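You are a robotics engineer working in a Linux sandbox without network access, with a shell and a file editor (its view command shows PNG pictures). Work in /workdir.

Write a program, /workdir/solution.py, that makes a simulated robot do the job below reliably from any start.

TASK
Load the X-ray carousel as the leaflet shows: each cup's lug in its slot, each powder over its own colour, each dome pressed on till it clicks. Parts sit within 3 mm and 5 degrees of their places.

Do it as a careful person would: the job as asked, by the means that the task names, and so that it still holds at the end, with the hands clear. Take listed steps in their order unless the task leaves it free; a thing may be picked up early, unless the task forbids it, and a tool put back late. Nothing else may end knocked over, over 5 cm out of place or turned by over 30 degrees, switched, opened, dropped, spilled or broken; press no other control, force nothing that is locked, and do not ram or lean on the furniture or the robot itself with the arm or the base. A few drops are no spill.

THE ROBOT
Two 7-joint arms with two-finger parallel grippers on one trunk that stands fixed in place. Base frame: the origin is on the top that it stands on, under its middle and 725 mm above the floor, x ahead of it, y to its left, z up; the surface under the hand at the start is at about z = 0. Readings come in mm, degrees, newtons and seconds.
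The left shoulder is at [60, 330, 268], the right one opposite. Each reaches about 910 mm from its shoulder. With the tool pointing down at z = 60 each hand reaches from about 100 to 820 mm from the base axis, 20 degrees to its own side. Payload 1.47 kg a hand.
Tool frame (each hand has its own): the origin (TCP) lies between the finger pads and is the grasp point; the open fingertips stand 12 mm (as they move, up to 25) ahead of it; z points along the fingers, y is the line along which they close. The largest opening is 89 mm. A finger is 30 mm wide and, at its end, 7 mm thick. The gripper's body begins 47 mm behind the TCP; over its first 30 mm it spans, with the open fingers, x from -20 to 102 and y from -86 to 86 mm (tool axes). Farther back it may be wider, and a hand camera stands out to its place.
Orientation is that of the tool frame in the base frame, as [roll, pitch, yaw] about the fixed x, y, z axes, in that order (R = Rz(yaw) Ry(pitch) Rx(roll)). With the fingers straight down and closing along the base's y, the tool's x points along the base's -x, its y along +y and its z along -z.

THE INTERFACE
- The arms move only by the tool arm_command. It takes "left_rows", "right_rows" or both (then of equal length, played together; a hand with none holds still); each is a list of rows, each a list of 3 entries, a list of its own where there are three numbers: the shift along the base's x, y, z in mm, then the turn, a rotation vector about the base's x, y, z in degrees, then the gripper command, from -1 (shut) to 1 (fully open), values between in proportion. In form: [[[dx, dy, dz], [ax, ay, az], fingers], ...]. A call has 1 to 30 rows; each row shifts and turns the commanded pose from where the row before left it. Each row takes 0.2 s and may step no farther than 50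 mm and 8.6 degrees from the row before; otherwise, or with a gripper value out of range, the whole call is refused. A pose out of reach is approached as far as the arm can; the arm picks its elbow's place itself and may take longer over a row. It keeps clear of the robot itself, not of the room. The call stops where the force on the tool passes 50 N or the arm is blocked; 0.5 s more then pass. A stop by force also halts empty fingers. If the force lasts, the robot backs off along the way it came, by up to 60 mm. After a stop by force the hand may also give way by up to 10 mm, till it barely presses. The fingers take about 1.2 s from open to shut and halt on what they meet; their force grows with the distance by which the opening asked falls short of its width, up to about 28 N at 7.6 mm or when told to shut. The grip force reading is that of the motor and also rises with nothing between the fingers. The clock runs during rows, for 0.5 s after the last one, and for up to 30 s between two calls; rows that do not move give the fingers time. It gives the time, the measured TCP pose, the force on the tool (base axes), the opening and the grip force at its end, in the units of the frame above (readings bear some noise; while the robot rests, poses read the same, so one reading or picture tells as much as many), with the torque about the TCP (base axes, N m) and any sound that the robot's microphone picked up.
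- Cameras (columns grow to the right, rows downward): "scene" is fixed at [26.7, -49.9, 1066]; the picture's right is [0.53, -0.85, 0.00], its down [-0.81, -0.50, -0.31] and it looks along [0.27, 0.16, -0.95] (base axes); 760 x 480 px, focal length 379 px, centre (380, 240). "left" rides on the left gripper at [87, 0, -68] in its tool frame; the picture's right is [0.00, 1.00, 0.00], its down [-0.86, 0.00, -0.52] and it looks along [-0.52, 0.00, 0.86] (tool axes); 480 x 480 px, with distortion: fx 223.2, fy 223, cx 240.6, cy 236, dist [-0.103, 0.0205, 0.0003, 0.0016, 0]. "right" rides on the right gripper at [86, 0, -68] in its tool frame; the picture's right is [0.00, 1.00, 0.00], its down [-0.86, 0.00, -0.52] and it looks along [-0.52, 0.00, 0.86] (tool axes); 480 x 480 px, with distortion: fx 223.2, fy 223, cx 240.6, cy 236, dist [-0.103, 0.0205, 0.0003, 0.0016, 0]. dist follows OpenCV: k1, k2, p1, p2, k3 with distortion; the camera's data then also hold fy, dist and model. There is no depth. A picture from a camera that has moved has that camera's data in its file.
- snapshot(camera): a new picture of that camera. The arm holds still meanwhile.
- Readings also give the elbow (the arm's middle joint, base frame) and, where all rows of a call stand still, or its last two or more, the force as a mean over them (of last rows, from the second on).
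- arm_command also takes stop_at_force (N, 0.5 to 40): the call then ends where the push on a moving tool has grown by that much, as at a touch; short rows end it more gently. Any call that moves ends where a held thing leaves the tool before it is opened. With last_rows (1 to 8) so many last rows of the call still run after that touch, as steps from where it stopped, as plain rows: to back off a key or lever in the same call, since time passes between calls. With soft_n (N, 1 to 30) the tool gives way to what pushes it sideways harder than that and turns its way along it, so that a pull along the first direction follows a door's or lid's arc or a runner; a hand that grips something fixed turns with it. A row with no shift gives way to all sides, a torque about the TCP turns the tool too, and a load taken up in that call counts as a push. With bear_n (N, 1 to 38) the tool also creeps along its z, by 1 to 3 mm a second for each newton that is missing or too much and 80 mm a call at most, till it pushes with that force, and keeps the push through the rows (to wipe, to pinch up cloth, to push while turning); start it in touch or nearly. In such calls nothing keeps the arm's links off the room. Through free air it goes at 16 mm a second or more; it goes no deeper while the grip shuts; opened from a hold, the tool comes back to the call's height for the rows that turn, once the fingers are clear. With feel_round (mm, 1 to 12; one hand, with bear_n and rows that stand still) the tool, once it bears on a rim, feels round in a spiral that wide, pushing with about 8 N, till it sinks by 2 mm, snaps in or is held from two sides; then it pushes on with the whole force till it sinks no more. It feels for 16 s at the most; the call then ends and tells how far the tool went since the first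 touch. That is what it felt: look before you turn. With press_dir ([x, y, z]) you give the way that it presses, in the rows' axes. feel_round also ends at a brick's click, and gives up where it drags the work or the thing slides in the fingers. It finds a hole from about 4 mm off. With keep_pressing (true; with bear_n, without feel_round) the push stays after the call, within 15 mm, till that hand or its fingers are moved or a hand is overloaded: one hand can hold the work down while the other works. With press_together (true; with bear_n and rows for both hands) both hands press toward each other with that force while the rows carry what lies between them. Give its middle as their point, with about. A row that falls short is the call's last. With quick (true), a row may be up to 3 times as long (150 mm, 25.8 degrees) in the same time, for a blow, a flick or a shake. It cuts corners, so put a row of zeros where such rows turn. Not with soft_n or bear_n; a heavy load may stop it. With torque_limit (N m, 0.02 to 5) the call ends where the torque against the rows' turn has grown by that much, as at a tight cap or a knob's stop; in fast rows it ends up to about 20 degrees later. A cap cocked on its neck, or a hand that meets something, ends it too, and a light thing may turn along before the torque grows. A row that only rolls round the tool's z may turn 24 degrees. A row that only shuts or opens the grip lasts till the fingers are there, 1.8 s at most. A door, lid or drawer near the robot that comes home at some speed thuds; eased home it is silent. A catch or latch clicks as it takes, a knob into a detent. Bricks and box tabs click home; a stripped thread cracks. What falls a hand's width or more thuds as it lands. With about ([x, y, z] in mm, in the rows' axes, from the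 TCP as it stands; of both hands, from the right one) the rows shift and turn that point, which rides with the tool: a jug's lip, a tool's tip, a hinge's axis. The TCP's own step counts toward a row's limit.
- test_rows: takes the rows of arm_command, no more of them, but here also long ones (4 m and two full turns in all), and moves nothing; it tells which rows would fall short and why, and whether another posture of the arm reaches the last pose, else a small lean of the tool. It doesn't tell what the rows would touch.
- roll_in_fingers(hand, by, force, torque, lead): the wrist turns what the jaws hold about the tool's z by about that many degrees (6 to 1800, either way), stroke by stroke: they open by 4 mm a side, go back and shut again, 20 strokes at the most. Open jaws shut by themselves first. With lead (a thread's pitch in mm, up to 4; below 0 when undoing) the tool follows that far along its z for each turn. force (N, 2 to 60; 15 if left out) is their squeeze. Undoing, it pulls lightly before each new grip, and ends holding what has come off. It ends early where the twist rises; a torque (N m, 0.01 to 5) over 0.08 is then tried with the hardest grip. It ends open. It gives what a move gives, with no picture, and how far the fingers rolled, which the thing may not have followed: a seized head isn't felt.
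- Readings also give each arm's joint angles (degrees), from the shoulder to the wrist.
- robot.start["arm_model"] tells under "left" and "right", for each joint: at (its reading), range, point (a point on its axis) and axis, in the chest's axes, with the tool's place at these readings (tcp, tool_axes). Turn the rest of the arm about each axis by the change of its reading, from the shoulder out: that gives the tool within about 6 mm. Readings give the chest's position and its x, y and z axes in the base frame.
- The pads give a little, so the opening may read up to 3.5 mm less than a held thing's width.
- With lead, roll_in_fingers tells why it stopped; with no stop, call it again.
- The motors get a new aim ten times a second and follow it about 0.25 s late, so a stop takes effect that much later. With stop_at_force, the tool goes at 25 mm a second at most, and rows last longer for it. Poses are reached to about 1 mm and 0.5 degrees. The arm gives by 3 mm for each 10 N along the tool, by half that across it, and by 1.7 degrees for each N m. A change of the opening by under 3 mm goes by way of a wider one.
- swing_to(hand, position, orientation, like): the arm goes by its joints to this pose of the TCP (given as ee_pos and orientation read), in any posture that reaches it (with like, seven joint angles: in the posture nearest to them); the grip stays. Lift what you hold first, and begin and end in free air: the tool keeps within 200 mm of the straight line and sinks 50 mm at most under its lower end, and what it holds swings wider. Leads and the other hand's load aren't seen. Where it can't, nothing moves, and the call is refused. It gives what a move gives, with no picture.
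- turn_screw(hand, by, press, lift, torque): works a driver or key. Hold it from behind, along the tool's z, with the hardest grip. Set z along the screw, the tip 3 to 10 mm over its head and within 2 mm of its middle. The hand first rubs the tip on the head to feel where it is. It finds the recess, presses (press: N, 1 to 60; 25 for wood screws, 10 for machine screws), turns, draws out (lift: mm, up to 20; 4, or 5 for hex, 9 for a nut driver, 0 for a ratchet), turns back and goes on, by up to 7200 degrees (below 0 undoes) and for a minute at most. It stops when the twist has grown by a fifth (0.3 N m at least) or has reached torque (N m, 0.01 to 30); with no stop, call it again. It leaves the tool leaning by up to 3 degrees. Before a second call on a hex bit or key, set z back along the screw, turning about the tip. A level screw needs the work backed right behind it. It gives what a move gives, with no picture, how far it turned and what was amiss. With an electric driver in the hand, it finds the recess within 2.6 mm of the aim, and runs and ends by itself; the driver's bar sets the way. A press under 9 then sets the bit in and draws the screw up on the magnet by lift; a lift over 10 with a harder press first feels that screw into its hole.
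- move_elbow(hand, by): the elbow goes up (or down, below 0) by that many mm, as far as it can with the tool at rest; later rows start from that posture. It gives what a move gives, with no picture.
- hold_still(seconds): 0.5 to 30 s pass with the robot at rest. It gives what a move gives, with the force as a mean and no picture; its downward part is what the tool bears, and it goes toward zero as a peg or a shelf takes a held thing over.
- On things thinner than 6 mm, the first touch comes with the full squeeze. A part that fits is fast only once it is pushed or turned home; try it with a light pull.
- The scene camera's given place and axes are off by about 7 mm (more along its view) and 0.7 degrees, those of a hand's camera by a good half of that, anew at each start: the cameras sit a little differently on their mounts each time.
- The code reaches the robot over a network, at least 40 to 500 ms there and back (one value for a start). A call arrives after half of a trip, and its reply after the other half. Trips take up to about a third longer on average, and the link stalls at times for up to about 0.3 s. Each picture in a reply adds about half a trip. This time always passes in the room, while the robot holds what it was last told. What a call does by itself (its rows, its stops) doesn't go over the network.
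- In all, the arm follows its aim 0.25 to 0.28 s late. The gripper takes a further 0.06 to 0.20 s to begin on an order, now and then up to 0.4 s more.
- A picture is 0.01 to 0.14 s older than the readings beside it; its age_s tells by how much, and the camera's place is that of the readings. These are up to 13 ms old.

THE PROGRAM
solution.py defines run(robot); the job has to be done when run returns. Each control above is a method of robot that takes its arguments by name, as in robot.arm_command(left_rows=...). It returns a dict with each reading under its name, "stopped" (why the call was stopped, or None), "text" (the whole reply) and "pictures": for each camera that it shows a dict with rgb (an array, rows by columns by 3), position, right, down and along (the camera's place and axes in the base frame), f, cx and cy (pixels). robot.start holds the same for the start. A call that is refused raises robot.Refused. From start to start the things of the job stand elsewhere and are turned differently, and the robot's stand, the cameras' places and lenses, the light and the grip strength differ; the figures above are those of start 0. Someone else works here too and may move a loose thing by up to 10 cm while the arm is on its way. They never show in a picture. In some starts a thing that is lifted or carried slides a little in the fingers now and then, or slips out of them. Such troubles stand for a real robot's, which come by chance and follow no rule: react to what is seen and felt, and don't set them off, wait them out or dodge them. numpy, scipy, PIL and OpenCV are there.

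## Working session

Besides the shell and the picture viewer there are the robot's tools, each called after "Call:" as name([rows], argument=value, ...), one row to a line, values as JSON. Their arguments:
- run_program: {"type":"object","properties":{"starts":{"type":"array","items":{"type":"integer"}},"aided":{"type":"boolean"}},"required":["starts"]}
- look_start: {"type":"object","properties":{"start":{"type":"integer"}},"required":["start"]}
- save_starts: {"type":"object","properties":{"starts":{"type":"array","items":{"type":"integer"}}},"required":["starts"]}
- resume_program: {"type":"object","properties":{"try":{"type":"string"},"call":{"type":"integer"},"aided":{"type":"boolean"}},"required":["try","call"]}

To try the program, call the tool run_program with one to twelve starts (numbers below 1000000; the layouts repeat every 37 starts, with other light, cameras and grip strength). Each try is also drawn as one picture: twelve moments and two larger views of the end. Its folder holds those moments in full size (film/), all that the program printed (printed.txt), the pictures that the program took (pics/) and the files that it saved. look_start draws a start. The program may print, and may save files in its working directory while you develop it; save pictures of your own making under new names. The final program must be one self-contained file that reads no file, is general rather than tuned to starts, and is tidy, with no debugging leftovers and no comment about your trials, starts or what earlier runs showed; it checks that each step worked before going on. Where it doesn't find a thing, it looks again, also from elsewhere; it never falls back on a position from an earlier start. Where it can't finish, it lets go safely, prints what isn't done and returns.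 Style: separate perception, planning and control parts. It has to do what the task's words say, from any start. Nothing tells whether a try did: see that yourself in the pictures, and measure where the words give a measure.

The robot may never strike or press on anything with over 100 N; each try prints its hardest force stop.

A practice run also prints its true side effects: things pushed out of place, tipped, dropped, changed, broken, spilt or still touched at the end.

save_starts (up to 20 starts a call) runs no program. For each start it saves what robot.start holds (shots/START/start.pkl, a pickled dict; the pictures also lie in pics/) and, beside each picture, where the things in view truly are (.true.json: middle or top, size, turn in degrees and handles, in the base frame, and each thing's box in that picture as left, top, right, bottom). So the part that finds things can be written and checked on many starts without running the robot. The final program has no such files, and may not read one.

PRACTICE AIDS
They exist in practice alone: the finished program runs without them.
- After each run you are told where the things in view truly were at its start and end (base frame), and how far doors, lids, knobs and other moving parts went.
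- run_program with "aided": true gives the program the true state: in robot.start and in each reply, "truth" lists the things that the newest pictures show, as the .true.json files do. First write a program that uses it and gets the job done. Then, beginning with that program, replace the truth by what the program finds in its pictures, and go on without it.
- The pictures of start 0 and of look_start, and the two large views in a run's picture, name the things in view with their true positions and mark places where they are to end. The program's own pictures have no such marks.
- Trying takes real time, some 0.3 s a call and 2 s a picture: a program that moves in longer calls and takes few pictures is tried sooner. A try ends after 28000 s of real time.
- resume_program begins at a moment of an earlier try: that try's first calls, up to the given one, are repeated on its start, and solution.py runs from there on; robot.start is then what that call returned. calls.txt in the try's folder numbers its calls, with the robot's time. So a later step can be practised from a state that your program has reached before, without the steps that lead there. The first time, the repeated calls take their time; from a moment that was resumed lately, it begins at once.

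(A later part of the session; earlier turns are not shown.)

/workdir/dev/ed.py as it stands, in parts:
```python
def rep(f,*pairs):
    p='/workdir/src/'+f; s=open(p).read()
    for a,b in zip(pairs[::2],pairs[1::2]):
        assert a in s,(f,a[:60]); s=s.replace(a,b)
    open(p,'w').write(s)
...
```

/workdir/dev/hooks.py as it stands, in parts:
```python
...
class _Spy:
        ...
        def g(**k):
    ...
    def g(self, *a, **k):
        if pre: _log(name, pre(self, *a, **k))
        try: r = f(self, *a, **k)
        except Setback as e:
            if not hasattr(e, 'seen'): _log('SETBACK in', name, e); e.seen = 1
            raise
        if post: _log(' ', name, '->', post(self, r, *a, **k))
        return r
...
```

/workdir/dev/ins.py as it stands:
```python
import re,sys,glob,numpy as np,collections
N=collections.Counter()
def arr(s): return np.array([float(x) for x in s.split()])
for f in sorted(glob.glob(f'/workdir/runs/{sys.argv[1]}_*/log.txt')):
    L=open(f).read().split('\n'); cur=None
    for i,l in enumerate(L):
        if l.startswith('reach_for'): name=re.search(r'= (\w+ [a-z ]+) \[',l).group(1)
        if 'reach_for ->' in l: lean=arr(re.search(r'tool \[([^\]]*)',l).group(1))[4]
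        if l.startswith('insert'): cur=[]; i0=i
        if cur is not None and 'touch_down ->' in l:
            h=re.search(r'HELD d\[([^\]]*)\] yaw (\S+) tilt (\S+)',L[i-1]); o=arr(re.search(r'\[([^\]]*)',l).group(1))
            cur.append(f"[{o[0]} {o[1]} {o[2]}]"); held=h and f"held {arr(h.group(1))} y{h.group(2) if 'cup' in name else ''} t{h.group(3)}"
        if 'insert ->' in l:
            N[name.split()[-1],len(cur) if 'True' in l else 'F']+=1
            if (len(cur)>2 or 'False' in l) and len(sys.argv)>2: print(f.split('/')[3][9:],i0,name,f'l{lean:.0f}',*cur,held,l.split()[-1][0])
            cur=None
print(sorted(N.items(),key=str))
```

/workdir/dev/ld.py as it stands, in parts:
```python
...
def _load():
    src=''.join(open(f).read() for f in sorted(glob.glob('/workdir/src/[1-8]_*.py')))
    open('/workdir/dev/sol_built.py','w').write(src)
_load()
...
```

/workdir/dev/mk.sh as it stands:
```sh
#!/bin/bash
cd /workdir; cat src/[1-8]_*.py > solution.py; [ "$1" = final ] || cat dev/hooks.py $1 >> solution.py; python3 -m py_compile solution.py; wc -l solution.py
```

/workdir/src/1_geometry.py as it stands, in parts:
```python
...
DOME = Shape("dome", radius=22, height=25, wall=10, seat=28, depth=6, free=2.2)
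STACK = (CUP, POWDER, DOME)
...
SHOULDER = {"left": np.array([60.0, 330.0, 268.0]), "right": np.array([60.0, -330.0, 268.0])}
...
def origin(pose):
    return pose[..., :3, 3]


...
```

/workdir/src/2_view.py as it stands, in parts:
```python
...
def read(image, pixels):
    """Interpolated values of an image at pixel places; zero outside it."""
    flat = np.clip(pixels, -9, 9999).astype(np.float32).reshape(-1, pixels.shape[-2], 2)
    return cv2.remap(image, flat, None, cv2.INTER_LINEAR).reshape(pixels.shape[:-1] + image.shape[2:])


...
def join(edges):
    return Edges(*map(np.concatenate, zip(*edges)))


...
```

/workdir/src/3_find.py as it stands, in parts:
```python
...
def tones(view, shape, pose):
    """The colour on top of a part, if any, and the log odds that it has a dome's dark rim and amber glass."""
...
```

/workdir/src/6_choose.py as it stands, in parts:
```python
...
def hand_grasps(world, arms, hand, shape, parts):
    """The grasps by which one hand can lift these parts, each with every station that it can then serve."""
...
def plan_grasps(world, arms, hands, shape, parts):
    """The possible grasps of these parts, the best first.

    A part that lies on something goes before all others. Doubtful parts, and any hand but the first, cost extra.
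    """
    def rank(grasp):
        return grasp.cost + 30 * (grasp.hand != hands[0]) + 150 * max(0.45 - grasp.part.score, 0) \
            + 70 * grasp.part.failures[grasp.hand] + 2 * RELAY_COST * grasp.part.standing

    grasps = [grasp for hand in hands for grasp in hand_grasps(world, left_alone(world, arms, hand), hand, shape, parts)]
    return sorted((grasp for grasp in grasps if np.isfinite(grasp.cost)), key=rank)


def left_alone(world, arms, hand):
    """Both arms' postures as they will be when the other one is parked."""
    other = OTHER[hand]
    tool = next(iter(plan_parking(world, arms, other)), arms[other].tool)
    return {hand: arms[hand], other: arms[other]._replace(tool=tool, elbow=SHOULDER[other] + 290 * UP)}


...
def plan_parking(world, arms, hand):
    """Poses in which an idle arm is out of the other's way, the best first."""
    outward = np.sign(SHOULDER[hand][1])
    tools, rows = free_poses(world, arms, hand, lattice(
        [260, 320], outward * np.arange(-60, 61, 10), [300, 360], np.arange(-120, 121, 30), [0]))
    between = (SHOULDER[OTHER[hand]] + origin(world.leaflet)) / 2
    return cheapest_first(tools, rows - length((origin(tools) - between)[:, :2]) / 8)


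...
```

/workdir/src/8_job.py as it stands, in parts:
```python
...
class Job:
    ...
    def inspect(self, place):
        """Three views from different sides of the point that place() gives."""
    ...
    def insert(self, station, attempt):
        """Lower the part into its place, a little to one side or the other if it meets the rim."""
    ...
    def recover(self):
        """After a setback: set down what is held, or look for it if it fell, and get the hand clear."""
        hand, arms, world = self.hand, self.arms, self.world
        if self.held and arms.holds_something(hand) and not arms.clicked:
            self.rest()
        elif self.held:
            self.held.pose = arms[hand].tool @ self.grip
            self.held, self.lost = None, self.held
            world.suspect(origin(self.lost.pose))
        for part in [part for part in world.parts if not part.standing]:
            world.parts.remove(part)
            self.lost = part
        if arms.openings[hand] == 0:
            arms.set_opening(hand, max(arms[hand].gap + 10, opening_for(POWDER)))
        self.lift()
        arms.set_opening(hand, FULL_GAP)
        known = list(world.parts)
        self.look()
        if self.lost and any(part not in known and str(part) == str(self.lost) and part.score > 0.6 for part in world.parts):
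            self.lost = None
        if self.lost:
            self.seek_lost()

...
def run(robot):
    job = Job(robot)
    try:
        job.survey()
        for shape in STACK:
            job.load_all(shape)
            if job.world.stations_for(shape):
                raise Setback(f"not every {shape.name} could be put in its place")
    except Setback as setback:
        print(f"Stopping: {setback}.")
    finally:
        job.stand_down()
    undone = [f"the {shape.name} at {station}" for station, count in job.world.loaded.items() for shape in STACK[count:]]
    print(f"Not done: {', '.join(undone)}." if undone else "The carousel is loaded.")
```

Call:
run_program(starts=[165,166,170,152,155,159,160,162,171,177,179,182], aided=true)

```text
start 165: the program ran to its end; ended at 66 s after 36 calls; force stops 0; side effects: none; picture: runs/018_start165/film.png
truly, at the start (base frame, mm): sample carousel middle [196.0, 66.0, 19.0], turned 149.0 degrees; sample cup middle [141.0, -132.0, 11.0], turned -106.0 degrees; blue powder sample middle [277.0, -248.0, 7.0], turned 175.0 degrees; sample cup middle [198.0, 342.0, 11.0], turned -1.0 degrees; red powder sample middle [178.0, -402.0, 7.0], turned -104.0 degrees; sample cup middle [322.0, 373.0, 11.0], turned -83.0 degrees; green powder sample middle [425.0, -160.0, 7.0], turned -88.0 degrees; sample cup middle [258.0, 260.0, 11.0], turned -180.0 degrees; yellow powder sample middle [323.0, -135.0, 7.0], turned 147.0 degrees; sample dome middle [325.0, 448.0, 12.0], turned -139.0 degrees; sample dome middle [373.0, 278.0, 12.0], turned -142.0 degrees; sample dome middle [-5.0, -213.0, 12.0], turned -158.0 degrees; sample dome middle [382.0, -298.0, 12.0], turned 142.0 degrees; leaflet middle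 [566.0, 92.0, 133.0], turned -97.0 degrees; box of nitrile gloves middle [650.0, 530.0, 33.0], turned -86.0 degrees
truly, at the end (base frame, mm): sample carousel middle [196.0, 66.0, 19.0], turned 149.0 degrees; sample cup middle [141.0, -132.0, 11.0], turned -106.0 degrees; blue powder sample middle [277.0, -248.0, 7.0], turned 175.0 degrees; sample cup middle [198.0, 342.0, 11.0], turned -1.0 degrees; red powder sample middle [178.0, -402.0, 7.0], turned -104.0 degrees; sample cup middle [326.0, 347.0, 11.0], turned -76.0 degrees; green powder sample middle [425.0, -160.0, 7.0], turned -88.0 degrees; sample cup middle [258.0, 260.0, 11.0], turned -180.0 degrees; yellow powder sample middle [323.0, -135.0, 7.0], turned 147.0 degrees; sample dome middle [325.0, 448.0, 12.0], turned -139.0 degrees; sample dome middle [373.0, 278.0, 12.0], turned -142.0 degrees; sample dome middle [-5.0, -213.0, 12.0], turned -158.0 degrees; sample dome middle [382.0, -298.0, 12.0], turned 142.0 degrees
CRASH ^^^^^^^^^^^^^^^^^^^
  File "solution.py", line 2019, in g
    try: r = f(self, *a, **k)
             ~^^^^^^^^^^^^^^^
  File "solution.py", line 1919, in load
    if station := world.station_capped_by(part):
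                  ^^^^^
NameError: name 'world' is not defined. Did you mean: 'self.world'?

start 166: the program ran to its end; ended at 67 s after 32 calls; force stops 0; side effects: none; picture: runs/018_start166/film.png
truly, at the start (base frame, mm): sample carousel middle [382.0, 176.0, 19.0], turned 45.0 degrees; sample cup middle [415.0, 512.0, 11.0], turned 180.0 degrees; blue powder sample middle [339.0, 12.0, 7.0], turned 161.0 degrees; sample cup middle [814.0, 334.0, 11.0], turned -134.0 degrees; red powder sample middle [113.0, -51.0, 7.0], turned -67.0 degrees; sample cup middle [572.0, 265.0, 11.0], turned 142.0 degrees; green powder sample middle [288.0, -144.0, 7.0], turned 97.0 degrees; sample cup middle [471.0, 428.0, 11.0], turned 38.0 degrees; yellow powder sample middle [99.0, 106.0, 7.0], turned -18.0 degrees; sample dome middle [645.0, 365.0, 12.0], turned 106.0 degrees; sample dome middle [795.0, 498.0, 12.0], turned 63.0 degrees; sample dome middle [19.0, 167.0, 12.0], turned -47.0 degrees; sample dome middle [289.0, 69.0, 12.0], turned -69.0 degrees; leaflet middle [599.0, -4.0, 133.0], turned -129.0 degrees
truly, at the end (base frame, mm): sample carousel middle [382.0, 176.0, 19.0], turned 45.0 degrees; sample cup middle [415.0, 512.0, 11.0], turned 180.0 degrees; blue powder sample middle [339.0, 12.0, 7.0], turned 161.0 degrees; sample cup middle [814.0, 334.0, 11.0], turned -134.0 degrees; red powder sample middle [113.0, -51.0, 7.0], turned -67.0 degrees; sample cup middle [572.0, 265.0, 11.0], turned 142.0 degrees; green powder sample middle [288.0, -144.0, 7.0], turned 97.0 degrees; sample cup middle [479.0, 427.0, 11.0], turned 31.0 degrees; yellow powder sample middle [99.0, 106.0, 7.0], turned -18.0 degrees; sample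 dome middle [645.0, 365.0, 12.0], turned 106.0 degrees; sample dome middle [795.0, 498.0, 12.0], turned 63.0 degrees; sample dome middle [19.0, 167.0, 12.0], turned -47.0 degrees; sample dome middle [289.0, 69.0, 12.0], turned -69.0 degrees
CRASH ^^^^^^^^^^^^^^^^^^^
  File "solution.py", line 2019, in g
    try: r = f(self, *a, **k)
             ~^^^^^^^^^^^^^^^
  File "solution.py", line 1919, in load
    if station := world.station_capped_by(part):
                  ^^^^^
NameError: name 'world' is not defined. Did you mean: 'self.world'?

start 170: the program ran to its end; ended at 76 s after 34 calls; force stops 0; side effects: none; picture: runs/018_start170/film.png
truly, at the start (base frame, mm): sample carousel middle [331.0, 197.0, 19.0], turned -58.0 degrees; sample cup middle [413.0, 464.0, 11.0], turned 109.0 degrees; blue powder sample middle [107.0, 139.0, 7.0], turned 140.0 degrees; sample cup middle [554.0, 348.0, 11.0], turned -122.0 degrees; red powder sample middle [315.0, -220.0, 7.0], turned 89.0 degrees; sample cup middle [494.0, 294.0, 11.0], turned -122.0 degrees; green powder sample middle [269.0, -163.0, 7.0], turned 34.0 degrees; sample cup middle [523.0, 546.0, 11.0], turned -176.0 degrees; yellow powder sample middle [352.0, 5.0, 7.0], turned -53.0 degrees; sample dome middle [820.0, 464.0, 12.0], turned 173.0 degrees; sample dome middle [660.0, 415.0, 12.0], turned 74.0 degrees; sample dome middle [32.0, 93.0, 12.0], turned -78.0 degrees; sample dome middle [256.0, 9.0, 12.0], turned -127.0 degrees; leaflet middle [609.0, 65.0, 133.0], turned -135.0 degrees
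truly, at the end (base frame, mm): sample carousel middle [331.0, 197.0, 19.0], turned -58.0 degrees; sample cup middle [399.0, 454.0, 11.0], turned 106.0 degrees; blue powder sample middle [107.0, 139.0, 7.0], turned 140.0 degrees; sample cup middle [554.0, 348.0, 11.0], turned -122.0 degrees; red powder sample middle [315.0, -220.0, 7.0], turned 89.0 degrees; sample cup middle [494.0, 294.0, 11.0], turned -122.0 degrees; green powder sample middle [269.0, -163.0, 7.0], turned 34.0 degrees; sample cup middle [523.0, 546.0, 11.0], turned -176.0 degrees; yellow powder sample middle [352.0, 5.0, 7.0], turned -53.0 degrees; sample dome middle [820.0, 464.0, 12.0], turned 173.0 degrees; sample dome middle [660.0, 415.0, 12.0], turned 74.0 degrees; sample dome middle [32.0, 93.0, 12.0], turned -78.0 degrees; sample dome middle [256.0, 9.0, 12.0], turned -127.0 degrees
CRASH ^^^^^^^^^^^^^^^^^^^
  File "solution.py", line 2019, in g
    try: r = f(self, *a, **k)
             ~^^^^^^^^^^^^^^^
  File "solution.py", line 1919, in load
    if station := world.station_capped_by(part):
                  ^^^^^
NameError: name 'world' is not defined. Did you mean: 'self.world'?

start 152: the program ran to its end; ended at 65 s after 33 calls; force stops 0; side effects: none; picture: runs/018_start152/film.png
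truly, at the start (base frame, mm): sample carousel middle [468.0, -240.0, 19.0], turned -144.0 degrees; sample cup middle [299.0, -160.0, 11.0], turned 6.0 degrees; blue powder sample middle [637.0, -409.0, 7.0], turned 45.0 degrees; sample cup middle [231.0, -203.0, 11.0], turned -54.0 degrees; red powder sample middle [584.0, -431.0, 7.0], turned 46.0 degrees; sample cup middle [116.0, 221.0, 11.0], turned 49.0 degrees; green powder sample middle [360.0, -533.0, 7.0], turned 69.0 degrees; sample cup middle [-47.0, -126.0, 11.0], turned 72.0 degrees; yellow powder sample middle [569.0, -339.0, 7.0], turned -121.0 degrees; sample dome middle [252.0, 20.0, 12.0], turned -17.0 degrees; sample dome middle [235.0, -98.0, 12.0], turned -75.0 degrees; sample dome middle [612.0, -535.0, 12.0], turned 6.0 degrees; sample dome middle [365.0, -428.0, 12.0], turned 179.0 degrees; leaflet middle [594.0, 0.0, 133.0], turned -44.0 degrees
truly, at the end (base frame, mm): sample carousel middle [468.0, -240.0, 19.0], turned -144.0 degrees; sample cup middle [355.0, -100.0, 11.0], turned 0.0 degrees; blue powder sample middle [637.0, -409.0, 7.0], turned 45.0 degrees; sample cup middle [231.0, -203.0, 11.0], turned -54.0 degrees; red powder sample middle [584.0, -431.0, 7.0], turned 46.0 degrees; sample cup middle [116.0, 221.0, 11.0], turned 49.0 degrees; green powder sample middle [360.0, -533.0, 7.0], turned 69.0 degrees; sample cup middle [-47.0, -126.0, 11.0], turned 72.0 degrees; yellow powder sample middle [569.0, -339.0, 7.0], turned -121.0 degrees; sample dome middle [252.0, 20.0, 12.0], turned -17.0 degrees; sample dome middle [235.0, -98.0, 12.0], turned -75.0 degrees; sample dome middle [612.0, -535.0, 12.0], turned 6.0 degrees; sample dome middle [365.0, -428.0, 12.0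], turned 179.0 degrees; box of nitrile gloves middle [297.0, 410.0, 33.0], turned -41.0 degrees
CRASH ^^^^^^^^^^^^^^^^^^^
  File "solution.py", line 2019, in g
    try: r = f(self, *a, **k)
             ~^^^^^^^^^^^^^^^
  File "solution.py", line 1919, in load
    if station := world.station_capped_by(part):
                  ^^^^^
NameError: name 'world' is not defined. Did you mean: 'self.world'?

start 155: the program ran to its end; ended at 67 s after 35 calls; force stops 0; side effects: none; picture: runs/018_start155/film.png
truly, at the start (base frame, mm): sample carousel middle [368.0, -162.0, 19.0], turned -143.0 degrees; sample cup middle [486.0, -306.0, 11.0], turned -135.0 degrees; blue powder sample middle [633.0, -213.0, 7.0], turned 151.0 degrees; sample cup middle [218.0, -250.0, 11.0], turned -14.0 degrees; red powder sample middle [619.0, -395.0, 7.0], turned -79.0 degrees; sample cup middle [251.0, -34.0, 11.0], turned 15.0 degrees; green powder sample middle [223.0, -341.0, 7.0], turned -63.0 degrees; sample cup middle [129.0, -91.0, 11.0], turned 8.0 degrees; yellow powder sample middle [489.0, -572.0, 7.0], turned 127.0 degrees; sample dome middle [37.0, 102.0, 12.0], turned 94.0 degrees; sample dome middle [170.0, -6.0, 12.0], turned 108.0 degrees; sample dome middle [438.0, -385.0, 12.0], turned 84.0 degrees; sample dome middle [676.0, -462.0, 12.0], turned 60.0 degrees; leaflet middle [508.0, 85.0, 133.0], turned -47.0 degrees
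truly, at the end (base frame, mm): sample carousel middle [368.0, -162.0, 19.0], turned -143.0 degrees; sample cup middle [486.0, -306.0, 11.0], turned -135.0 degrees; blue powder sample middle [633.0, -213.0, 7.0], turned 151.0 degrees; sample cup middle [218.0, -250.0, 11.0], turned -14.0 degrees; sample cup middle [252.0, -49.0, 11.0], turned 13.0 degrees; green powder sample middle [223.0, -341.0, 7.0], turned -63.0 degrees; sample cup middle [129.0, -91.0, 11.0], turned 8.0 degrees; yellow powder sample middle [489.0, -572.0, 7.0], turned 127.0 degrees; sample dome middle [37.0, 102.0, 12.0], turned 94.0 degrees; sample dome middle [170.0, -6.0, 12.0], turned 108.0 degrees; sample dome middle [438.0, -385.0, 12.0], turned 84.0 degrees; sample dome middle [676.0, -462.0, 12.0], turned 60.0 degrees; box of nitrile gloves middle [297.0, 410.0, 33.0], turned -41.0 degrees; leaflet middle [508.0, 85.0, 133.0], turned -47.0 degrees
CRASH ^^^^^^^^^^^^^^^^^^^
  File "solution.py", line 2019, in g
    try: r = f(self, *a, **k)
             ~^^^^^^^^^^^^^^^
  File "solution.py", line 1919, in load
    if station := world.station_capped_by(part):
                  ^^^^^
NameError: name 'world' is not defined. Did you mean: 'self.world'?

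start 159: the program ran to its end; ended at 88 s after 48 calls; force stops 0; side effects: none; picture: runs/018_start159/film.png
truly, at the start (base frame, mm): sample carousel middle [232.0, 122.0, 19.0], turned 4.0 degrees; sample cup middle [69.0, 213.0, 11.0], turned -175.0 degrees; blue powder sample middle [372.0, 157.0, 7.0], turned 70.0 degrees; sample cup middle [339.0, 360.0, 11.0], turned 84.0 degrees; red powder sample middle [371.0, 75.0, 7.0], turned 147.0 degrees; sample cup middle [244.0, 328.0, 11.0], turned -132.0 degrees; green powder sample middle [203.0, -162.0, 7.0], turned 81.0 degrees; sample cup middle [101.0, 545.0, 11.0], turned -147.0 degrees; yellow powder sample middle [194.0, -79.0, 7.0], turned 129.0 degrees; sample dome middle [430.0, 478.0, 12.0], turned -173.0 degrees; sample dome middle [351.0, 627.0, 12.0], turned 104.0 degrees; sample dome middle [147.0, -239.0, 12.0], turned -127.0 degrees; sample dome middle [323.0, -296.0, 12.0], turned -130.0 degrees; leaflet middle [573.0, 53.0, 133.0], turned -99.0 degrees; box of nitrile gloves middle [650.0, 630.0, 33.0], turned -86.0 degrees
truly, at the end (base frame, mm): sample carousel middle [232.0, 122.0, 19.0], turned 4.0 degrees; sample cup middle [69.0, 213.0, 11.0], turned -175.0 degrees; blue powder sample middle [372.0, 157.0, 7.0], turned 70.0 degrees; sample cup middle [325.0, 429.0, 11.0], turned 90.0 degrees; red powder sample middle [371.0, 75.0, 7.0], turned 147.0 degrees; sample cup middle [244.0, 328.0, 11.0], turned -132.0 degrees; green powder sample middle [203.0, -162.0, 7.0], turned 81.0 degrees; sample cup middle [101.0, 545.0, 11.0], turned -147.0 degrees; yellow powder sample middle [194.0, -79.0, 7.0], turned 129.0 degrees; sample dome middle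 [430.0, 478.0, 12.0], turned -173.0 degrees; sample dome middle [351.0, 627.0, 12.0], turned 104.0 degrees; sample dome middle [147.0, -239.0, 12.0], turned -127.0 degrees; sample dome middle [323.0, -296.0, 12.0], turned -130.0 degrees
Setback: the left hand did not get hold of the cup.
CRASH ^^^^^^^^^^^^^^^^^^^
  File "solution.py", line 2019, in g
    try: r = f(self, *a, **k)
             ~^^^^^^^^^^^^^^^
  File "solution.py", line 1919, in load
    if station := world.station_capped_by(part):
                  ^^^^^
NameError: name 'world' is not defined. Did you mean: 'self.world'?

start 160: the program ran to its end; ended at 61 s after 32 calls; force stops 0; side effects: none; picture: runs/018_start160/film.png
truly, at the start (base frame, mm): sample carousel middle [389.0, -179.0, 19.0], turned -53.0 degrees; sample cup middle [325.0, 67.0, 11.0], turned 107.0 degrees; blue powder sample middle [594.0, -431.0, 7.0], turned 11.0 degrees; sample cup middle [215.0, -67.0, 11.0], turned -159.0 degrees; red powder sample middle [571.0, -286.0, 7.0], turned 105.0 degrees; sample cup middle [260.0, -360.0, 11.0], turned -103.0 degrees; green powder sample middle [242.0, -441.0, 7.0], turned -161.0 degrees; sample cup middle [53.0, 178.0, 11.0], turned 57.0 degrees; yellow powder sample middle [416.0, -428.0, 7.0], turned 63.0 degrees; sample dome middle [173.0, -179.0, 12.0], turned -130.0 degrees; sample dome middle [108.0, -48.0, 12.0], turned -19.0 degrees; sample dome middle [460.0, -329.0, 12.0], turned -148.0 degrees; sample dome middle [625.0, -600.0, 12.0], turned -178.0 degrees; leaflet middle [631.0, -21.0, 133.0], turned -43.0 degrees
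truly, at the end (base frame, mm): sample carousel middle [389.0, -179.0, 19.0], turned -53.0 degrees; sample cup middle [325.0, 67.0, 11.0], turned 107.0 degrees; blue powder sample middle [594.0, -431.0, 7.0], turned 11.0 degrees; sample cup middle [222.0, -77.0, 11.0], turned -150.0 degrees; red powder sample middle [571.0, -286.0, 7.0], turned 105.0 degrees; sample cup middle [260.0, -360.0, 11.0], turned -103.0 degrees; green powder sample middle [242.0, -441.0, 7.0], turned -161.0 degrees; sample cup middle [53.0, 178.0, 11.0], turned 57.0 degrees; yellow powder sample middle [416.0, -428.0, 7.0], turned 63.0 degrees; sample dome middle [173.0, -179.0, 12.0], turned -130.0 degrees; sample dome middle [108.0, -48.0, 12.0], turned -19.0 degrees; sample dome middle [460.0, -329.0, 12.0], turned -148.0 degrees; sample dome middle [625.0, -600.0, 12.0], turned -178.0 degrees; box of nitrile gloves middle [297.0, 410.0, 33.0], turned -41.0 degrees
CRASH ^^^^^^^^^^^^^^^^^^^
  File "solution.py", line 2019, in g
    try: r = f(self, *a, **k)
             ~^^^^^^^^^^^^^^^
  File "solution.py", line 1919, in load
    if station := world.station_capped_by(part):
                  ^^^^^
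NameError: name 'world' is not defined. Did you mean: 'self.world'?

start 162: the program ran to its end; ended at 86 s after 36 calls; force stops 0; side effects: none; picture: runs/018_start162/film.png
truly, at the start (base frame, mm): sample carousel middle [239.0, 121.0, 19.0], turned -129.0 degrees; sample cup middle [439.0, 342.0, 11.0], turned 143.0 degrees; blue powder sample middle [410.0, 111.0, 7.0], turned -143.0 degrees; sample cup middle [348.0, 350.0, 11.0], turned -36.0 degrees; red powder sample middle [153.0, -50.0, 7.0], turned 24.0 degrees; sample cup middle [240.0, 298.0, 11.0], turned 117.0 degrees; green powder sample middle [317.0, -69.0, 7.0], turned 1.0 degrees; sample cup middle [403.0, 502.0, 11.0], turned 170.0 degrees; yellow powder sample middle [467.0, -183.0, 7.0], turned -176.0 degrees; sample dome middle [192.0, 530.0, 12.0], turned 47.0 degrees; sample dome middle [306.0, 502.0, 12.0], turned 64.0 degrees; sample dome middle [294.0, -322.0, 12.0], turned 167.0 degrees; sample dome middle [83.0, -214.0, 12.0], turned 151.0 degrees; leaflet middle [605.0, 185.0, 133.0], turned -89.0 degrees; box of nitrile gloves middle [700.0, 580.0, 33.0], turned -86.0 degrees
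truly, at the end (base frame, mm): sample carousel middle [239.0, 121.0, 19.0], turned -129.0 degrees; sample cup middle [374.0, 253.0, 11.0], turned 119.0 degrees; blue powder sample middle [410.0, 111.0, 7.0], turned -143.0 degrees; sample cup middle [348.0, 350.0, 11.0], turned -36.0 degrees; red powder sample middle [153.0, -50.0, 7.0], turned 24.0 degrees; sample cup middle [240.0, 298.0, 11.0], turned 117.0 degrees; green powder sample middle [317.0, -69.0, 7.0], turned 1.0 degrees; sample cup middle [403.0, 502.0, 11.0], turned 170.0 degrees; yellow powder sample middle [467.0, -183.0, 7.0], turned -176.0 degrees; sample dome middle [192.0, 530.0, 12.0], turned 47.0 degrees; sample dome middle [306.0, 502.0, 12.0], turned 64.0 degrees; sample dome middle [294.0, -322.0, 12.0], turned 167.0 degrees; sample dome middle [83.0, -214.0, 12.0], turned 151.0 degrees
CRASH ^^^^^^^^^^^^^^^^^^^
  File "solution.py", line 2019, in g
    try: r = f(self, *a, **k)
             ~^^^^^^^^^^^^^^^
  File "solution.py", line 1919, in load
    if station := world.station_capped_by(part):
                  ^^^^^
NameError: name 'world' is not defined. Did you mean: 'self.world'?

start 171: the program ran to its end; ended at 63 s after 32 calls; force stops 0; side effects: none; picture: runs/018_start171/film.png
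truly, at the start (base frame, mm): sample carousel middle [225.0, -147.0, 19.0], turned -99.0 degrees; sample cup middle [117.0, 31.0, 11.0], turned 168.0 degrees; blue powder sample middle [238.0, -10.0, 7.0], turned 144.0 degrees; sample cup middle [396.0, -116.0, 11.0], turned -33.0 degrees; sample cup middle [171.0, 135.0, 11.0], turned -153.0 degrees; green powder sample middle [317.0, -404.0, 7.0], turned 76.0 degrees; sample cup middle [211.0, 276.0, 11.0], turned 37.0 degrees; yellow powder sample middle [362.0, 32.0, 7.0], turned -168.0 degrees; sample dome middle [321.0, 230.0, 12.0], turned 52.0 degrees; sample dome middle [477.0, -493.0, 12.0], turned -137.0 degrees; sample dome middle [330.0, -308.0, 12.0], turned -171.0 degrees; leaflet middle [627.0, -65.0, 133.0], turned -99.0 degrees
truly, at the end (base frame, mm): sample carousel middle [225.0, -147.0, 19.0], turned -99.0 degrees; sample cup middle [117.0, 31.0, 11.0], turned 168.0 degrees; blue powder sample middle [238.0, -10.0, 7.0], turned 144.0 degrees; sample cup middle [379.0, -77.0, 11.0], turned -30.0 degrees; red powder sample middle [213.0, -412.0, 7.0], turned -112.0 degrees; sample cup middle [171.0, 135.0, 11.0], turned -153.0 degrees; green powder sample middle [317.0, -404.0, 7.0], turned 76.0 degrees; sample cup middle [211.0, 276.0, 11.0], turned 37.0 degrees; yellow powder sample middle [362.0, 32.0, 7.0], turned -168.0 degrees; sample dome middle [280.0, 399.0, 12.0], turned -102.0 degrees; sample dome middle [321.0, 230.0, 12.0], turned 52.0 degrees; sample dome middle [477.0, -493.0, 12.0], turned -137.0 degrees; sample dome middle [330.0, -308.0, 12.0], turned -171.0 degrees
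CRASH ^^^^^^^^^^^^^^^^^^^
  File "solution.py", line 2019, in g
    try: r = f(self, *a, **k)
             ~^^^^^^^^^^^^^^^
  File "solution.py", line 1919, in load
    if station := world.station_capped_by(part):
                  ^^^^^
NameError: name 'world' is not defined. Did you mean: 'self.world'?

start 177: the program ran to its end; ended at 68 s after 36 calls; force stops 0; side effects: none; picture: runs/018_start177/film.png
truly, at the start (base frame, mm): sample carousel middle [300.0, 170.0, 19.0], turned -2.0 degrees; sample cup middle [342.0, 439.0, 11.0], turned 82.0 degrees; blue powder sample middle [373.0, -139.0, 7.0], turned 34.0 degrees; sample cup middle [395.0, 515.0, 11.0], turned 146.0 degrees; red powder sample middle [307.0, -3.0, 7.0], turned 51.0 degrees; sample cup middle [225.0, 334.0, 11.0], turned -166.0 degrees; green powder sample middle [308.0, -236.0, 7.0], turned 40.0 degrees; sample cup middle [385.0, 348.0, 11.0], turned 115.0 degrees; yellow powder sample middle [127.0, 249.0, 7.0], turned 104.0 degrees; sample dome middle [233.0, 433.0, 12.0], turned -99.0 degrees; sample dome middle [226.0, 506.0, 12.0], turned 79.0 degrees; sample dome middle [243.0, -123.0, 12.0], turned -126.0 degrees; sample dome middle [439.0, -176.0, 12.0], turned 174.0 degrees; leaflet middle [564.0, 133.0, 133.0], turned -95.0 degrees
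truly, at the end (base frame, mm): sample carousel middle [300.0, 170.0, 19.0], turned -2.0 degrees; sample cup middle [326.0, 453.0, 11.0], turned 74.0 degrees; blue powder sample middle [373.0, -139.0, 7.0], turned 34.0 degrees; sample cup middle [395.0, 515.0, 11.0], turned 146.0 degrees; red powder sample middle [307.0, -3.0, 7.0], turned 51.0 degrees; sample cup middle [225.0, 334.0, 11.0], turned -166.0 degrees; green powder sample middle [308.0, -236.0, 7.0], turned 40.0 degrees; sample cup middle [385.0, 348.0, 11.0], turned 115.0 degrees; yellow powder sample middle [127.0, 249.0, 7.0], turned 104.0 degrees; sample dome middle [233.0, 433.0, 12.0], turned -99.0 degrees; sample dome middle [226.0, 506.0, 12.0], turned 79.0 degrees; sample dome middle [243.0, -123.0, 12.0], turned -126.0 degrees; sample dome middle [439.0, -176.0, 12.0], turned 174.0 degrees
CRASH ^^^^^^^^^^^^^^^^^^^
  File "solution.py", line 2019, in g
    try: r = f(self, *a, **k)
             ~^^^^^^^^^^^^^^^
  File "solution.py", line 1919, in load
    if station := world.station_capped_by(part):
                  ^^^^^
NameError: name 'world' is not defined. Did you mean: 'self.world'?

start 179: the program ran to its end; ended at 63 s after 34 calls; force stops 0; side effects: none; picture: runs/018_start179/film.png
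truly, at the start (base frame, mm): sample carousel middle [360.0, -104.0, 19.0], turned 5.0 degrees; sample cup middle [105.0, -17.0, 11.0], turned 7.0 degrees; blue powder sample middle [373.0, -267.0, 7.0], turned 19.0 degrees; sample cup middle [196.0, -97.0, 11.0], turned 153.0 degrees; red powder sample middle [247.0, -404.0, 7.0], turned -129.0 degrees; sample cup middle [421.0, 158.0, 11.0], turned -171.0 degrees; green powder sample middle [199.0, -180.0, 7.0], turned 101.0 degrees; sample cup middle [341.0, 203.0, 11.0], turned -143.0 degrees; yellow powder sample middle [373.0, -350.0, 7.0], turned 16.0 degrees; sample dome middle [156.0, 146.0, 12.0], turned -58.0 degrees; sample dome middle [251.0, 264.0, 12.0], turned -40.0 degrees; sample dome middle [466.0, -475.0, 12.0], turned 80.0 degrees; sample dome middle [146.0, -240.0, 12.0], turned 166.0 degrees; leaflet middle [604.0, -183.0, 133.0], turned -83.0 degrees
truly, at the end (base frame, mm): sample carousel middle [360.0, -104.0, 19.0], turned 5.0 degrees; sample cup middle [105.0, -17.0, 11.0], turned 7.0 degrees; blue powder sample middle [373.0, -267.0, 7.0], turned 19.0 degrees; sample cup middle [196.0, -97.0, 11.0], turned 153.0 degrees; red powder sample middle [247.0, -404.0, 7.0], turned -129.0 degrees; sample cup middle [421.0, 158.0, 11.0], turned -171.0 degrees; green powder sample middle [199.0, -180.0, 7.0], turned 101.0 degrees; sample cup middle [323.0, 172.0, 11.0], turned -135.0 degrees; yellow powder sample middle [373.0, -350.0, 7.0], turned 16.0 degrees; sample dome middle [156.0, 146.0, 12.0], turned -58.0 degrees; sample dome middle [251.0, 264.0, 12.0], turned -40.0 degrees; sample dome middle [466.0, -475.0, 12.0], turned 80.0 degrees; sample dome middle [146.0, -240.0,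 12.0], turned 166.0 degrees; box of nitrile gloves middle [700.0, 380.0, 33.0], turned -86.0 degrees
CRASH ^^^^^^^^^^^^^^^^^^^
  File "solution.py", line 2019, in g
    try: r = f(self, *a, **k)
             ~^^^^^^^^^^^^^^^
  File "solution.py", line 1919, in load
    if station := world.station_capped_by(part):
                  ^^^^^
NameError: name 'world' is not defined. Did you mean: 'self.world'?

start 182: the program ran to its end; ended at 78 s after 36 calls; force stops 0; side effects: none; picture: runs/018_start182/film.png
truly, at the start (base frame, mm): sample carousel middle [241.0, 122.0, 19.0], turned 4.0 degrees; sample cup middle [431.0, 229.0, 11.0], turned 165.0 degrees; blue powder sample middle [340.0, -146.0, 7.0], turned -148.0 degrees; sample cup middle [197.0, 407.0, 11.0], turned 93.0 degrees; red powder sample middle [104.0, -48.0, 7.0], turned 4.0 degrees; sample cup middle [283.0, 428.0, 11.0], turned -141.0 degrees; green powder sample middle [178.0, -192.0, 7.0], turned -98.0 degrees; sample cup middle [260.0, 280.0, 11.0], turned 32.0 degrees; yellow powder sample middle [377.0, 167.0, 7.0], turned 77.0 degrees; sample dome middle [360.0, 331.0, 12.0], turned 138.0 degrees; sample dome middle [97.0, 449.0, 12.0], turned 36.0 degrees; sample dome middle [407.0, -16.0, 12.0], turned 10.0 degrees; sample dome middle [541.0, -259.0, 12.0], turned -43.0 degrees; leaflet middle [601.0, 151.0, 133.0], turned -96.0 degrees
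truly, at the end (base frame, mm): sample carousel middle [241.0, 122.0, 19.0], turned 4.0 degrees; sample cup middle [396.0, 250.0, 11.0], turned 179.0 degrees; blue powder sample middle [340.0, -146.0, 7.0], turned -148.0 degrees; sample cup middle [197.0, 407.0, 11.0], turned 93.0 degrees; red powder sample middle [104.0, -48.0, 7.0], turned 4.0 degrees; sample cup middle [283.0, 428.0, 11.0], turned -141.0 degrees; green powder sample middle [178.0, -192.0, 7.0], turned -98.0 degrees; sample cup middle [260.0, 280.0, 11.0], turned 32.0 degrees; yellow powder sample middle [377.0, 167.0, 7.0], turned 77.0 degrees; sample dome middle [360.0, 331.0, 12.0], turned 138.0 degrees; sample dome middle [407.0, -16.0, 12.0], turned 10.0 degrees; sample dome middle [541.0, -259.0, 12.0], turned -43.0 degrees
CRASH ^^^^^^^^^^^^^^^^^^^
  File "solution.py", line 2019, in g
    try: r = f(self, *a, **k)
             ~^^^^^^^^^^^^^^^
  File "solution.py", line 1919, in load
    if station := world.station_capped_by(part):
                  ^^^^^
NameError: name 'world' is not defined. Did you mean: 'self.world'?
```

```bash
cd /workdir && sed -i 's/if station := world.station_capped_by(part):/if station := self.world.station_capped_by(part):/' src/8_job.py && cat > dev/lint.py <<'EOF'
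import ast,builtins,dis,glob,types,re
src=''.join(open(f).read() for f in sorted(glob.glob('/workdir/src/[1-8]_*.py')))
import sys; m=types.ModuleType('m'); sys.modules['m']=m; code=compile(src,'s','exec'); exec(code,m.__dict__); g=m.__dict__
def walk(c):
    yield c
    for k in c.co_consts:
        if isinstance(k,types.CodeType): yield from walk(k)
for c in walk(code):
    for i in dis.get_instructions(c):
        if i.opname=='LOAD_GLOBAL' and i.argval not in g and not hasattr(builtins,i.argval): print('UNDEFINED',c.co_name,i.argval)
tree=ast.parse(src)
names=[n.id for n in ast.walk(tree) if isinstance(n,ast.Name) and isinstance(n.ctx,ast.Load)]+[n.attr for n in ast.walk(tree) if isinstance(n,ast.Attribute)]
for k in g:
    if not k.startswith('__') and k not in names and k!='run': print('UNUSED',k)
defs={}
for cls in [n for n in tree.body if isinstance(n,ast.ClassDef)]:
    d=defs[cls.name]=set(dir(g[cls.name]))|set(getattr(g[cls.name],'__annotations__',{}))|{n.attr for n in ast.walk(cls) if isinstance(n,ast.Attribute) and isinstance(n.ctx,ast.Store)}
    for f in cls.body:
        if isinstance(f,ast.FunctionDef) and not f.name.startswith('__') and f.name not in names: print('UNUSED',cls.name,f.name)
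    for n in ast.walk(cls):
        if isinstance(n,ast.Attribute) and isinstance(n.value,ast.Name) and n.value.id=='self' and n.attr not in d: print('NOATTR',cls.name,n.attr)
kinds={'world':'World','arms':'Arms','cameras':'Cameras','view':'View','part':'Part','shape':'Shape','grasp':'Grasp','space':'Space','job':'Job','held':'Part','lost':'Part'}
import inspect
for n in ast.walk(tree):
    if isinstance(n,ast.Attribute):
        o=n.value.id if isinstance(n.value,ast.Name) else n.value.attr if isinstance(n.value,ast.Attribute) else None
        if o in kinds and n.attr not in defs[kinds[o]]: print('NOATTR',o,n.attr,n.lineno)
def check(n,cls):
    f=None; extra=[]
    if isinstance(n.func,ast.Name) and isinstance(g.get(n.func.id),types.FunctionType): f=g[n.func.id]
    elif isinstance(n.func,ast.Attribute):
        v=n.func.value; o=v.id if isinstance(v,ast.Name) else v.attr if isinstance(v,ast.Attribute) else None
        k=cls if o=='self' else kinds.get(o); f=k and getattr(g[k],n.func.attr,None); extra=[0]
    if isinstance(f,types.FunctionType) and not any(isinstance(a,ast.Starred) for a in n.args) and all(k.arg for k in n.keywords):
        try: inspect.signature(f).bind(*extra,*n.args,**{k.arg:0 for k in n.keywords})
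        except TypeError as e: print('ARGS',f.__name__,n.lineno,e)
for top in tree.body:
    for n in ast.walk(top):
        if isinstance(n,ast.Call): check(n,top.name if isinstance(top,ast.ClassDef) else None)
    for f in ast.walk(top):
        if isinstance(f,ast.FunctionDef):
            st={n.id for n in ast.walk(f) if isinstance(n,ast.Name) and isinstance(n.ctx,ast.Store)}|{a.arg for a in f.args.args}; ld={n.id for n in ast.walk(f) if isinstance(n,ast.Name) and isinstance(n.ctx,ast.Load)}
            for k in st-ld-{'_','self'}: print('UNUSED local',f.name,k)
            for k in st&set(g): print('SHADOW',f.name,k)
print('long lines:',[i+1 for i,l in enumerate(src.split('\n')) if len(l)>120])
EOF
echo 'python3 dev/lint.py' >> dev/mk.sh; dev/mk.sh
```

```text
2051 solution.py
SHADOW plan_parking between
long lines: [826, 1341, 1698, 1886, 1973]
```

```bash
cd /workdir && cat > dev/x.py <<'EOF'
import sys; sys.path.insert(0,'/workdir/dev')
from ed import *
rep('6_choose.py',"    between = (SHOULDER","    busiest = (SHOULDER","(origin(tools) - between)","(origin(tools) - busiest)",
"""    grasps = [grasp for hand in hands for grasp in hand_grasps(world, left_alone(world, arms, hand), hand, shape, parts)]
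""","""    grasps = [grasp for hand in hands
              for grasp in hand_grasps(world, left_alone(world, arms, hand), hand, shape, parts)]
""")
rep('3_find.py',
"""    domed = max(tones(view, shape, tried)[1] for tried in (guess, pose)) + 2 * any(part.shape is DOME for part in before) \\
        - 4 * (lug_seen or any(part.lug_seen for part in before))
""","""    domed = max(tones(view, shape, tried)[1] for tried in (guess, pose)) \\
        + 2 * any(part.shape is DOME for part in before) - 4 * (lug_seen or any(part.lug_seen for part in before))
""")
rep('8_job.py',
"""        if self.lost and any(part not in known and str(part) == str(self.lost) and part.score > 0.6 for part in world.parts):
""","""        if any(part not in known and str(part) == str(self.lost) and part.score > 0.6 for part in world.parts):
""",
"""    undone = [f"the {shape.name} at {station}" for station, count in job.world.loaded.items() for shape in STACK[count:]]
""","""    undone = [f"the {shape.name} at {station}"
              for station, count in job.world.loaded.items() for shape in STACK[count:]]
""")
EOF
python3 dev/x.py; dev/mk.sh
```

```text
2053 solution.py
long lines: [1699]
```

Call:
run_program(starts=[165,166,170], aided=true)

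```text
start 165: the program ran to its end; ended at 615 s after 404 calls; force stops 0; side effects: none; picture: runs/019_start165/film.png
truly, at the start (base frame, mm): sample carousel middle [196.0, 66.0, 19.0], turned 149.0 degrees; sample cup middle [141.0, -132.0, 11.0], turned -106.0 degrees; blue powder sample middle [277.0, -248.0, 7.0], turned 175.0 degrees; sample cup middle [198.0, 342.0, 11.0], turned -1.0 degrees; red powder sample middle [178.0, -402.0, 7.0], turned -104.0 degrees; sample cup middle [322.0, 373.0, 11.0], turned -83.0 degrees; green powder sample middle [425.0, -160.0, 7.0], turned -88.0 degrees; sample cup middle [258.0, 260.0, 11.0], turned -180.0 degrees; yellow powder sample middle [323.0, -135.0, 7.0], turned 147.0 degrees; sample dome middle [325.0, 448.0, 12.0], turned -139.0 degrees; sample dome middle [373.0, 278.0, 12.0], turned -142.0 degrees; sample dome middle [-5.0, -213.0, 12.0], turned -158.0 degrees; sample dome middle [382.0, -298.0, 12.0], turned 142.0 degrees; leaflet middle [566.0, 92.0, 133.0], turned -97.0 degrees; box of nitrile gloves middle [650.0, 530.0, 33.0], turned -86.0 degrees
truly, at the end (base frame, mm): sample carousel middle [195.0, 65.0, 19.0], turned 149.0 degrees; sample cup middle [140.0, 52.0, 23.0], turned -166.0 degrees; blue powder sample middle [208.0, 14.0, 36.0], turned 179.0 degrees; sample cup middle [250.0, 79.0, 23.0], turned 15.0 degrees; red powder sample middle [143.0, 52.0, 36.0], turned -74.0 degrees; sample cup middle [208.0, 10.0, 23.0], turned -76.0 degrees; green powder sample middle [183.0, 117.0, 36.0], turned -76.0 degrees; sample cup middle [181.0, 121.0, 23.0], turned 105.0 degrees; yellow powder sample middle [246.0, 78.0, 36.0], turned 153.0 degrees; sample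 dome middle [182.0, 117.0, 40.0], turned 176.0 degrees; sample dome middle [246.0, 78.0, 40.0], turned -139.0 degrees; sample dome middle [144.0, 53.0, 40.0], turned 165.0 degrees; sample dome middle [207.0, 13.0, 40.0], turned 126.0 degrees
Setback: stopped in row 13 (left hand): the held thing left the tool.
Setback: a cup is not where it was seen.
Setback: the left hand has no free way.
Setback: the left hand has no free way.
Setback: a cup is not where it was seen.
Setback: stopped in row 16 (right hand): the held thing left the tool.
The carousel is loaded.

start 166: the program ran to its end; ended at 611 s after 362 calls; force stops 0; side effects: none; picture: runs/019_start166/film.png
truly, at the start (base frame, mm): sample carousel middle [382.0, 176.0, 19.0], turned 45.0 degrees; sample cup middle [415.0, 512.0, 11.0], turned 180.0 degrees; blue powder sample middle [339.0, 12.0, 7.0], turned 161.0 degrees; sample cup middle [814.0, 334.0, 11.0], turned -134.0 degrees; red powder sample middle [113.0, -51.0, 7.0], turned -67.0 degrees; sample cup middle [572.0, 265.0, 11.0], turned 142.0 degrees; green powder sample middle [288.0, -144.0, 7.0], turned 97.0 degrees; sample cup middle [471.0, 428.0, 11.0], turned 38.0 degrees; yellow powder sample middle [99.0, 106.0, 7.0], turned -18.0 degrees; sample dome middle [645.0, 365.0, 12.0], turned 106.0 degrees; sample dome middle [795.0, 498.0, 12.0], turned 63.0 degrees; sample dome middle [19.0, 167.0, 12.0], turned -47.0 degrees; sample dome middle [289.0, 69.0, 12.0], turned -69.0 degrees; leaflet middle [599.0, -4.0, 133.0], turned -129.0 degrees
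truly, at the end (base frame, mm): sample carousel middle [382.0, 176.0, 19.0], turned 45.0 degrees; sample cup middle [325.0, 175.0, 23.0], turned -180.0 degrees; blue powder sample middle [328.0, 175.0, 36.0], turned 170.0 degrees; sample cup middle [382.0, 119.0, 23.0], turned -89.0 degrees; red powder sample middle [382.0, 229.0, 36.0], turned -67.0 degrees; sample cup middle [381.0, 232.0, 23.0], turned 90.0 degrees; green powder sample middle [435.0, 176.0, 36.0], turned 105.0 degrees; sample cup middle [438.0, 176.0, 23.0], turned 0.0 degrees; yellow powder sample middle [382.0, 123.0, 36.0], turned -8.0 degrees; sample dome middle [435.0, 176.0, 40.0], turned 104.0 degrees; sample dome middle [381.0, 229.0, 40.0], turned 94.0 degrees; sample dome middle [382.0, 123.0, 40.0], turned -17.0 degrees; sample dome middle [328.0, 175.0, 40.0], turned -69.0 degrees
Setback: a cup is not where it was seen.
The carousel is loaded.

start 170: the program ran to its end; ended at 499 s after 264 calls; force stops 0; side effects: none; picture: runs/019_start170/film.png
truly, at the start (base frame, mm): sample carousel middle [331.0, 197.0, 19.0], turned -58.0 degrees; sample cup middle [413.0, 464.0, 11.0], turned 109.0 degrees; blue powder sample middle [107.0, 139.0, 7.0], turned 140.0 degrees; sample cup middle [554.0, 348.0, 11.0], turned -122.0 degrees; red powder sample middle [315.0, -220.0, 7.0], turned 89.0 degrees; sample cup middle [494.0, 294.0, 11.0], turned -122.0 degrees; green powder sample middle [269.0, -163.0, 7.0], turned 34.0 degrees; sample cup middle [523.0, 546.0, 11.0], turned -176.0 degrees; yellow powder sample middle [352.0, 5.0, 7.0], turned -53.0 degrees; sample dome middle [820.0, 464.0, 12.0], turned 173.0 degrees; sample dome middle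 [660.0, 415.0, 12.0], turned 74.0 degrees; sample dome middle [32.0, 93.0, 12.0], turned -78.0 degrees; sample dome middle [256.0, 9.0, 12.0], turned -127.0 degrees; leaflet middle [609.0, 65.0, 133.0], turned -135.0 degrees
truly, at the end (base frame, mm): sample carousel middle [331.0, 197.0, 19.0], turned -58.0 degrees; sample cup middle [343.0, 252.0, 23.0], turned 78.0 degrees; blue powder sample middle [342.0, 248.0, 36.0], turned 147.0 degrees; sample cup middle [386.0, 185.0, 23.0], turned -12.0 degrees; red powder sample middle [382.0, 186.0, 36.0], turned 108.0 degrees; sample cup middle [319.0, 141.0, 23.0], turned -102.0 degrees; green powder sample middle [320.0, 145.0, 36.0], turned 51.0 degrees; sample cup middle [275.0, 209.0, 23.0], turned 167.0 degrees; yellow powder sample middle [279.0, 208.0, 36.0], turned -65.0 degrees; sample dome middle [343.0, 248.0, 40.0], turned -169.0 degrees; sample dome middle [382.0, 185.0, 40.0], turned 73.0 degrees; sample dome middle [279.0, 208.0, 40.0], turned -91.0 degrees; sample dome middle [320.0, 145.0, 40.0], turned -119.0 degrees
The carousel is loaded.
```

```bash
cd /workdir && python3 dev/ins.py 019; grep -n "reach_for =\|SETBACK\|^search\|^examine\|LYING\|^rest" runs/019_start165/log.txt | sed 's/|.*//' | cut -c1-120 | head -24; grep -c "^search" runs/019_*/log.txt; grep -c "^examine" runs/019_*/log.txt; sed -n 1699p solution.py
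```

```text
[(('cup', 'F'), 4), (('cup', 1), 8), (('cup', 3), 2), (('cup', 5), 2), (('dome', 1), 11), (('dome', 4), 1), (('powder', 1), 10), (('powder', 2), 2)]
2:reach_for =========== left cup [320.9 377.1   0. ] yaw -83.1 tilt 0.0 real 11 
37:reach_for =========== left cup [261.7 259.5   0. ] yaw -179.3 tilt 0.0 real 49 
101:reach_for =========== left cup [ 142.6 -131.3    0. ] yaw -108.0 tilt 0.0 real 95 
125:reach_for =========== left cup [193.5 341.5   0. ] yaw -0.3 tilt 0.0 real 113 
139:SETBACK in travel stopped in row 13 (left hand): the held thing left the tool
156:LYING 3 cup [246.6  79.8  13.9] yaw -0.7 tilt 12.0 score 0.15 
157:reach_for =========== left cup [279.7 118.    0. ] yaw -65.4 tilt 0.0 real 145 
166:SETBACK in reach_for a cup is not where it was seen
170:search 
176:examine left
182:SETBACK in travel the left hand has no free way
185:search 
190:examine left
195:SETBACK in travel the left hand has no free way
198:search 
203:search 
208:search 
213:search 
230:LYING 3 cup [140.7  55.7  30.1] yaw 0.0 tilt 18.0 score 0.22 
231:reach_for =========== right cup [ 255.4 -205.7    0. ] yaw -57.9 tilt 0.0 real 229 
244:SETBACK in reach_for a cup is not where it was seen
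248:reach_for =========== right cup [279.4 118.6   0. ] yaw -64.9 tilt 0.0 real 253 
260:rest right
270:reach_for =========== right cup [225.3 -99.8   0. ] yaw -29.8 tilt 0.0 real 273 
runs/019_start165/log.txt:8
runs/019_start166/log.txt:0
runs/019_start170/log.txt:0
runs/019_start165/log.txt:2
runs/019_start166/log.txt:0
runs/019_start170/log.txt:0
        return [part for part in self.world.parts if part.shape is shape and self.world.stations_for(shape, part.colour)]
```

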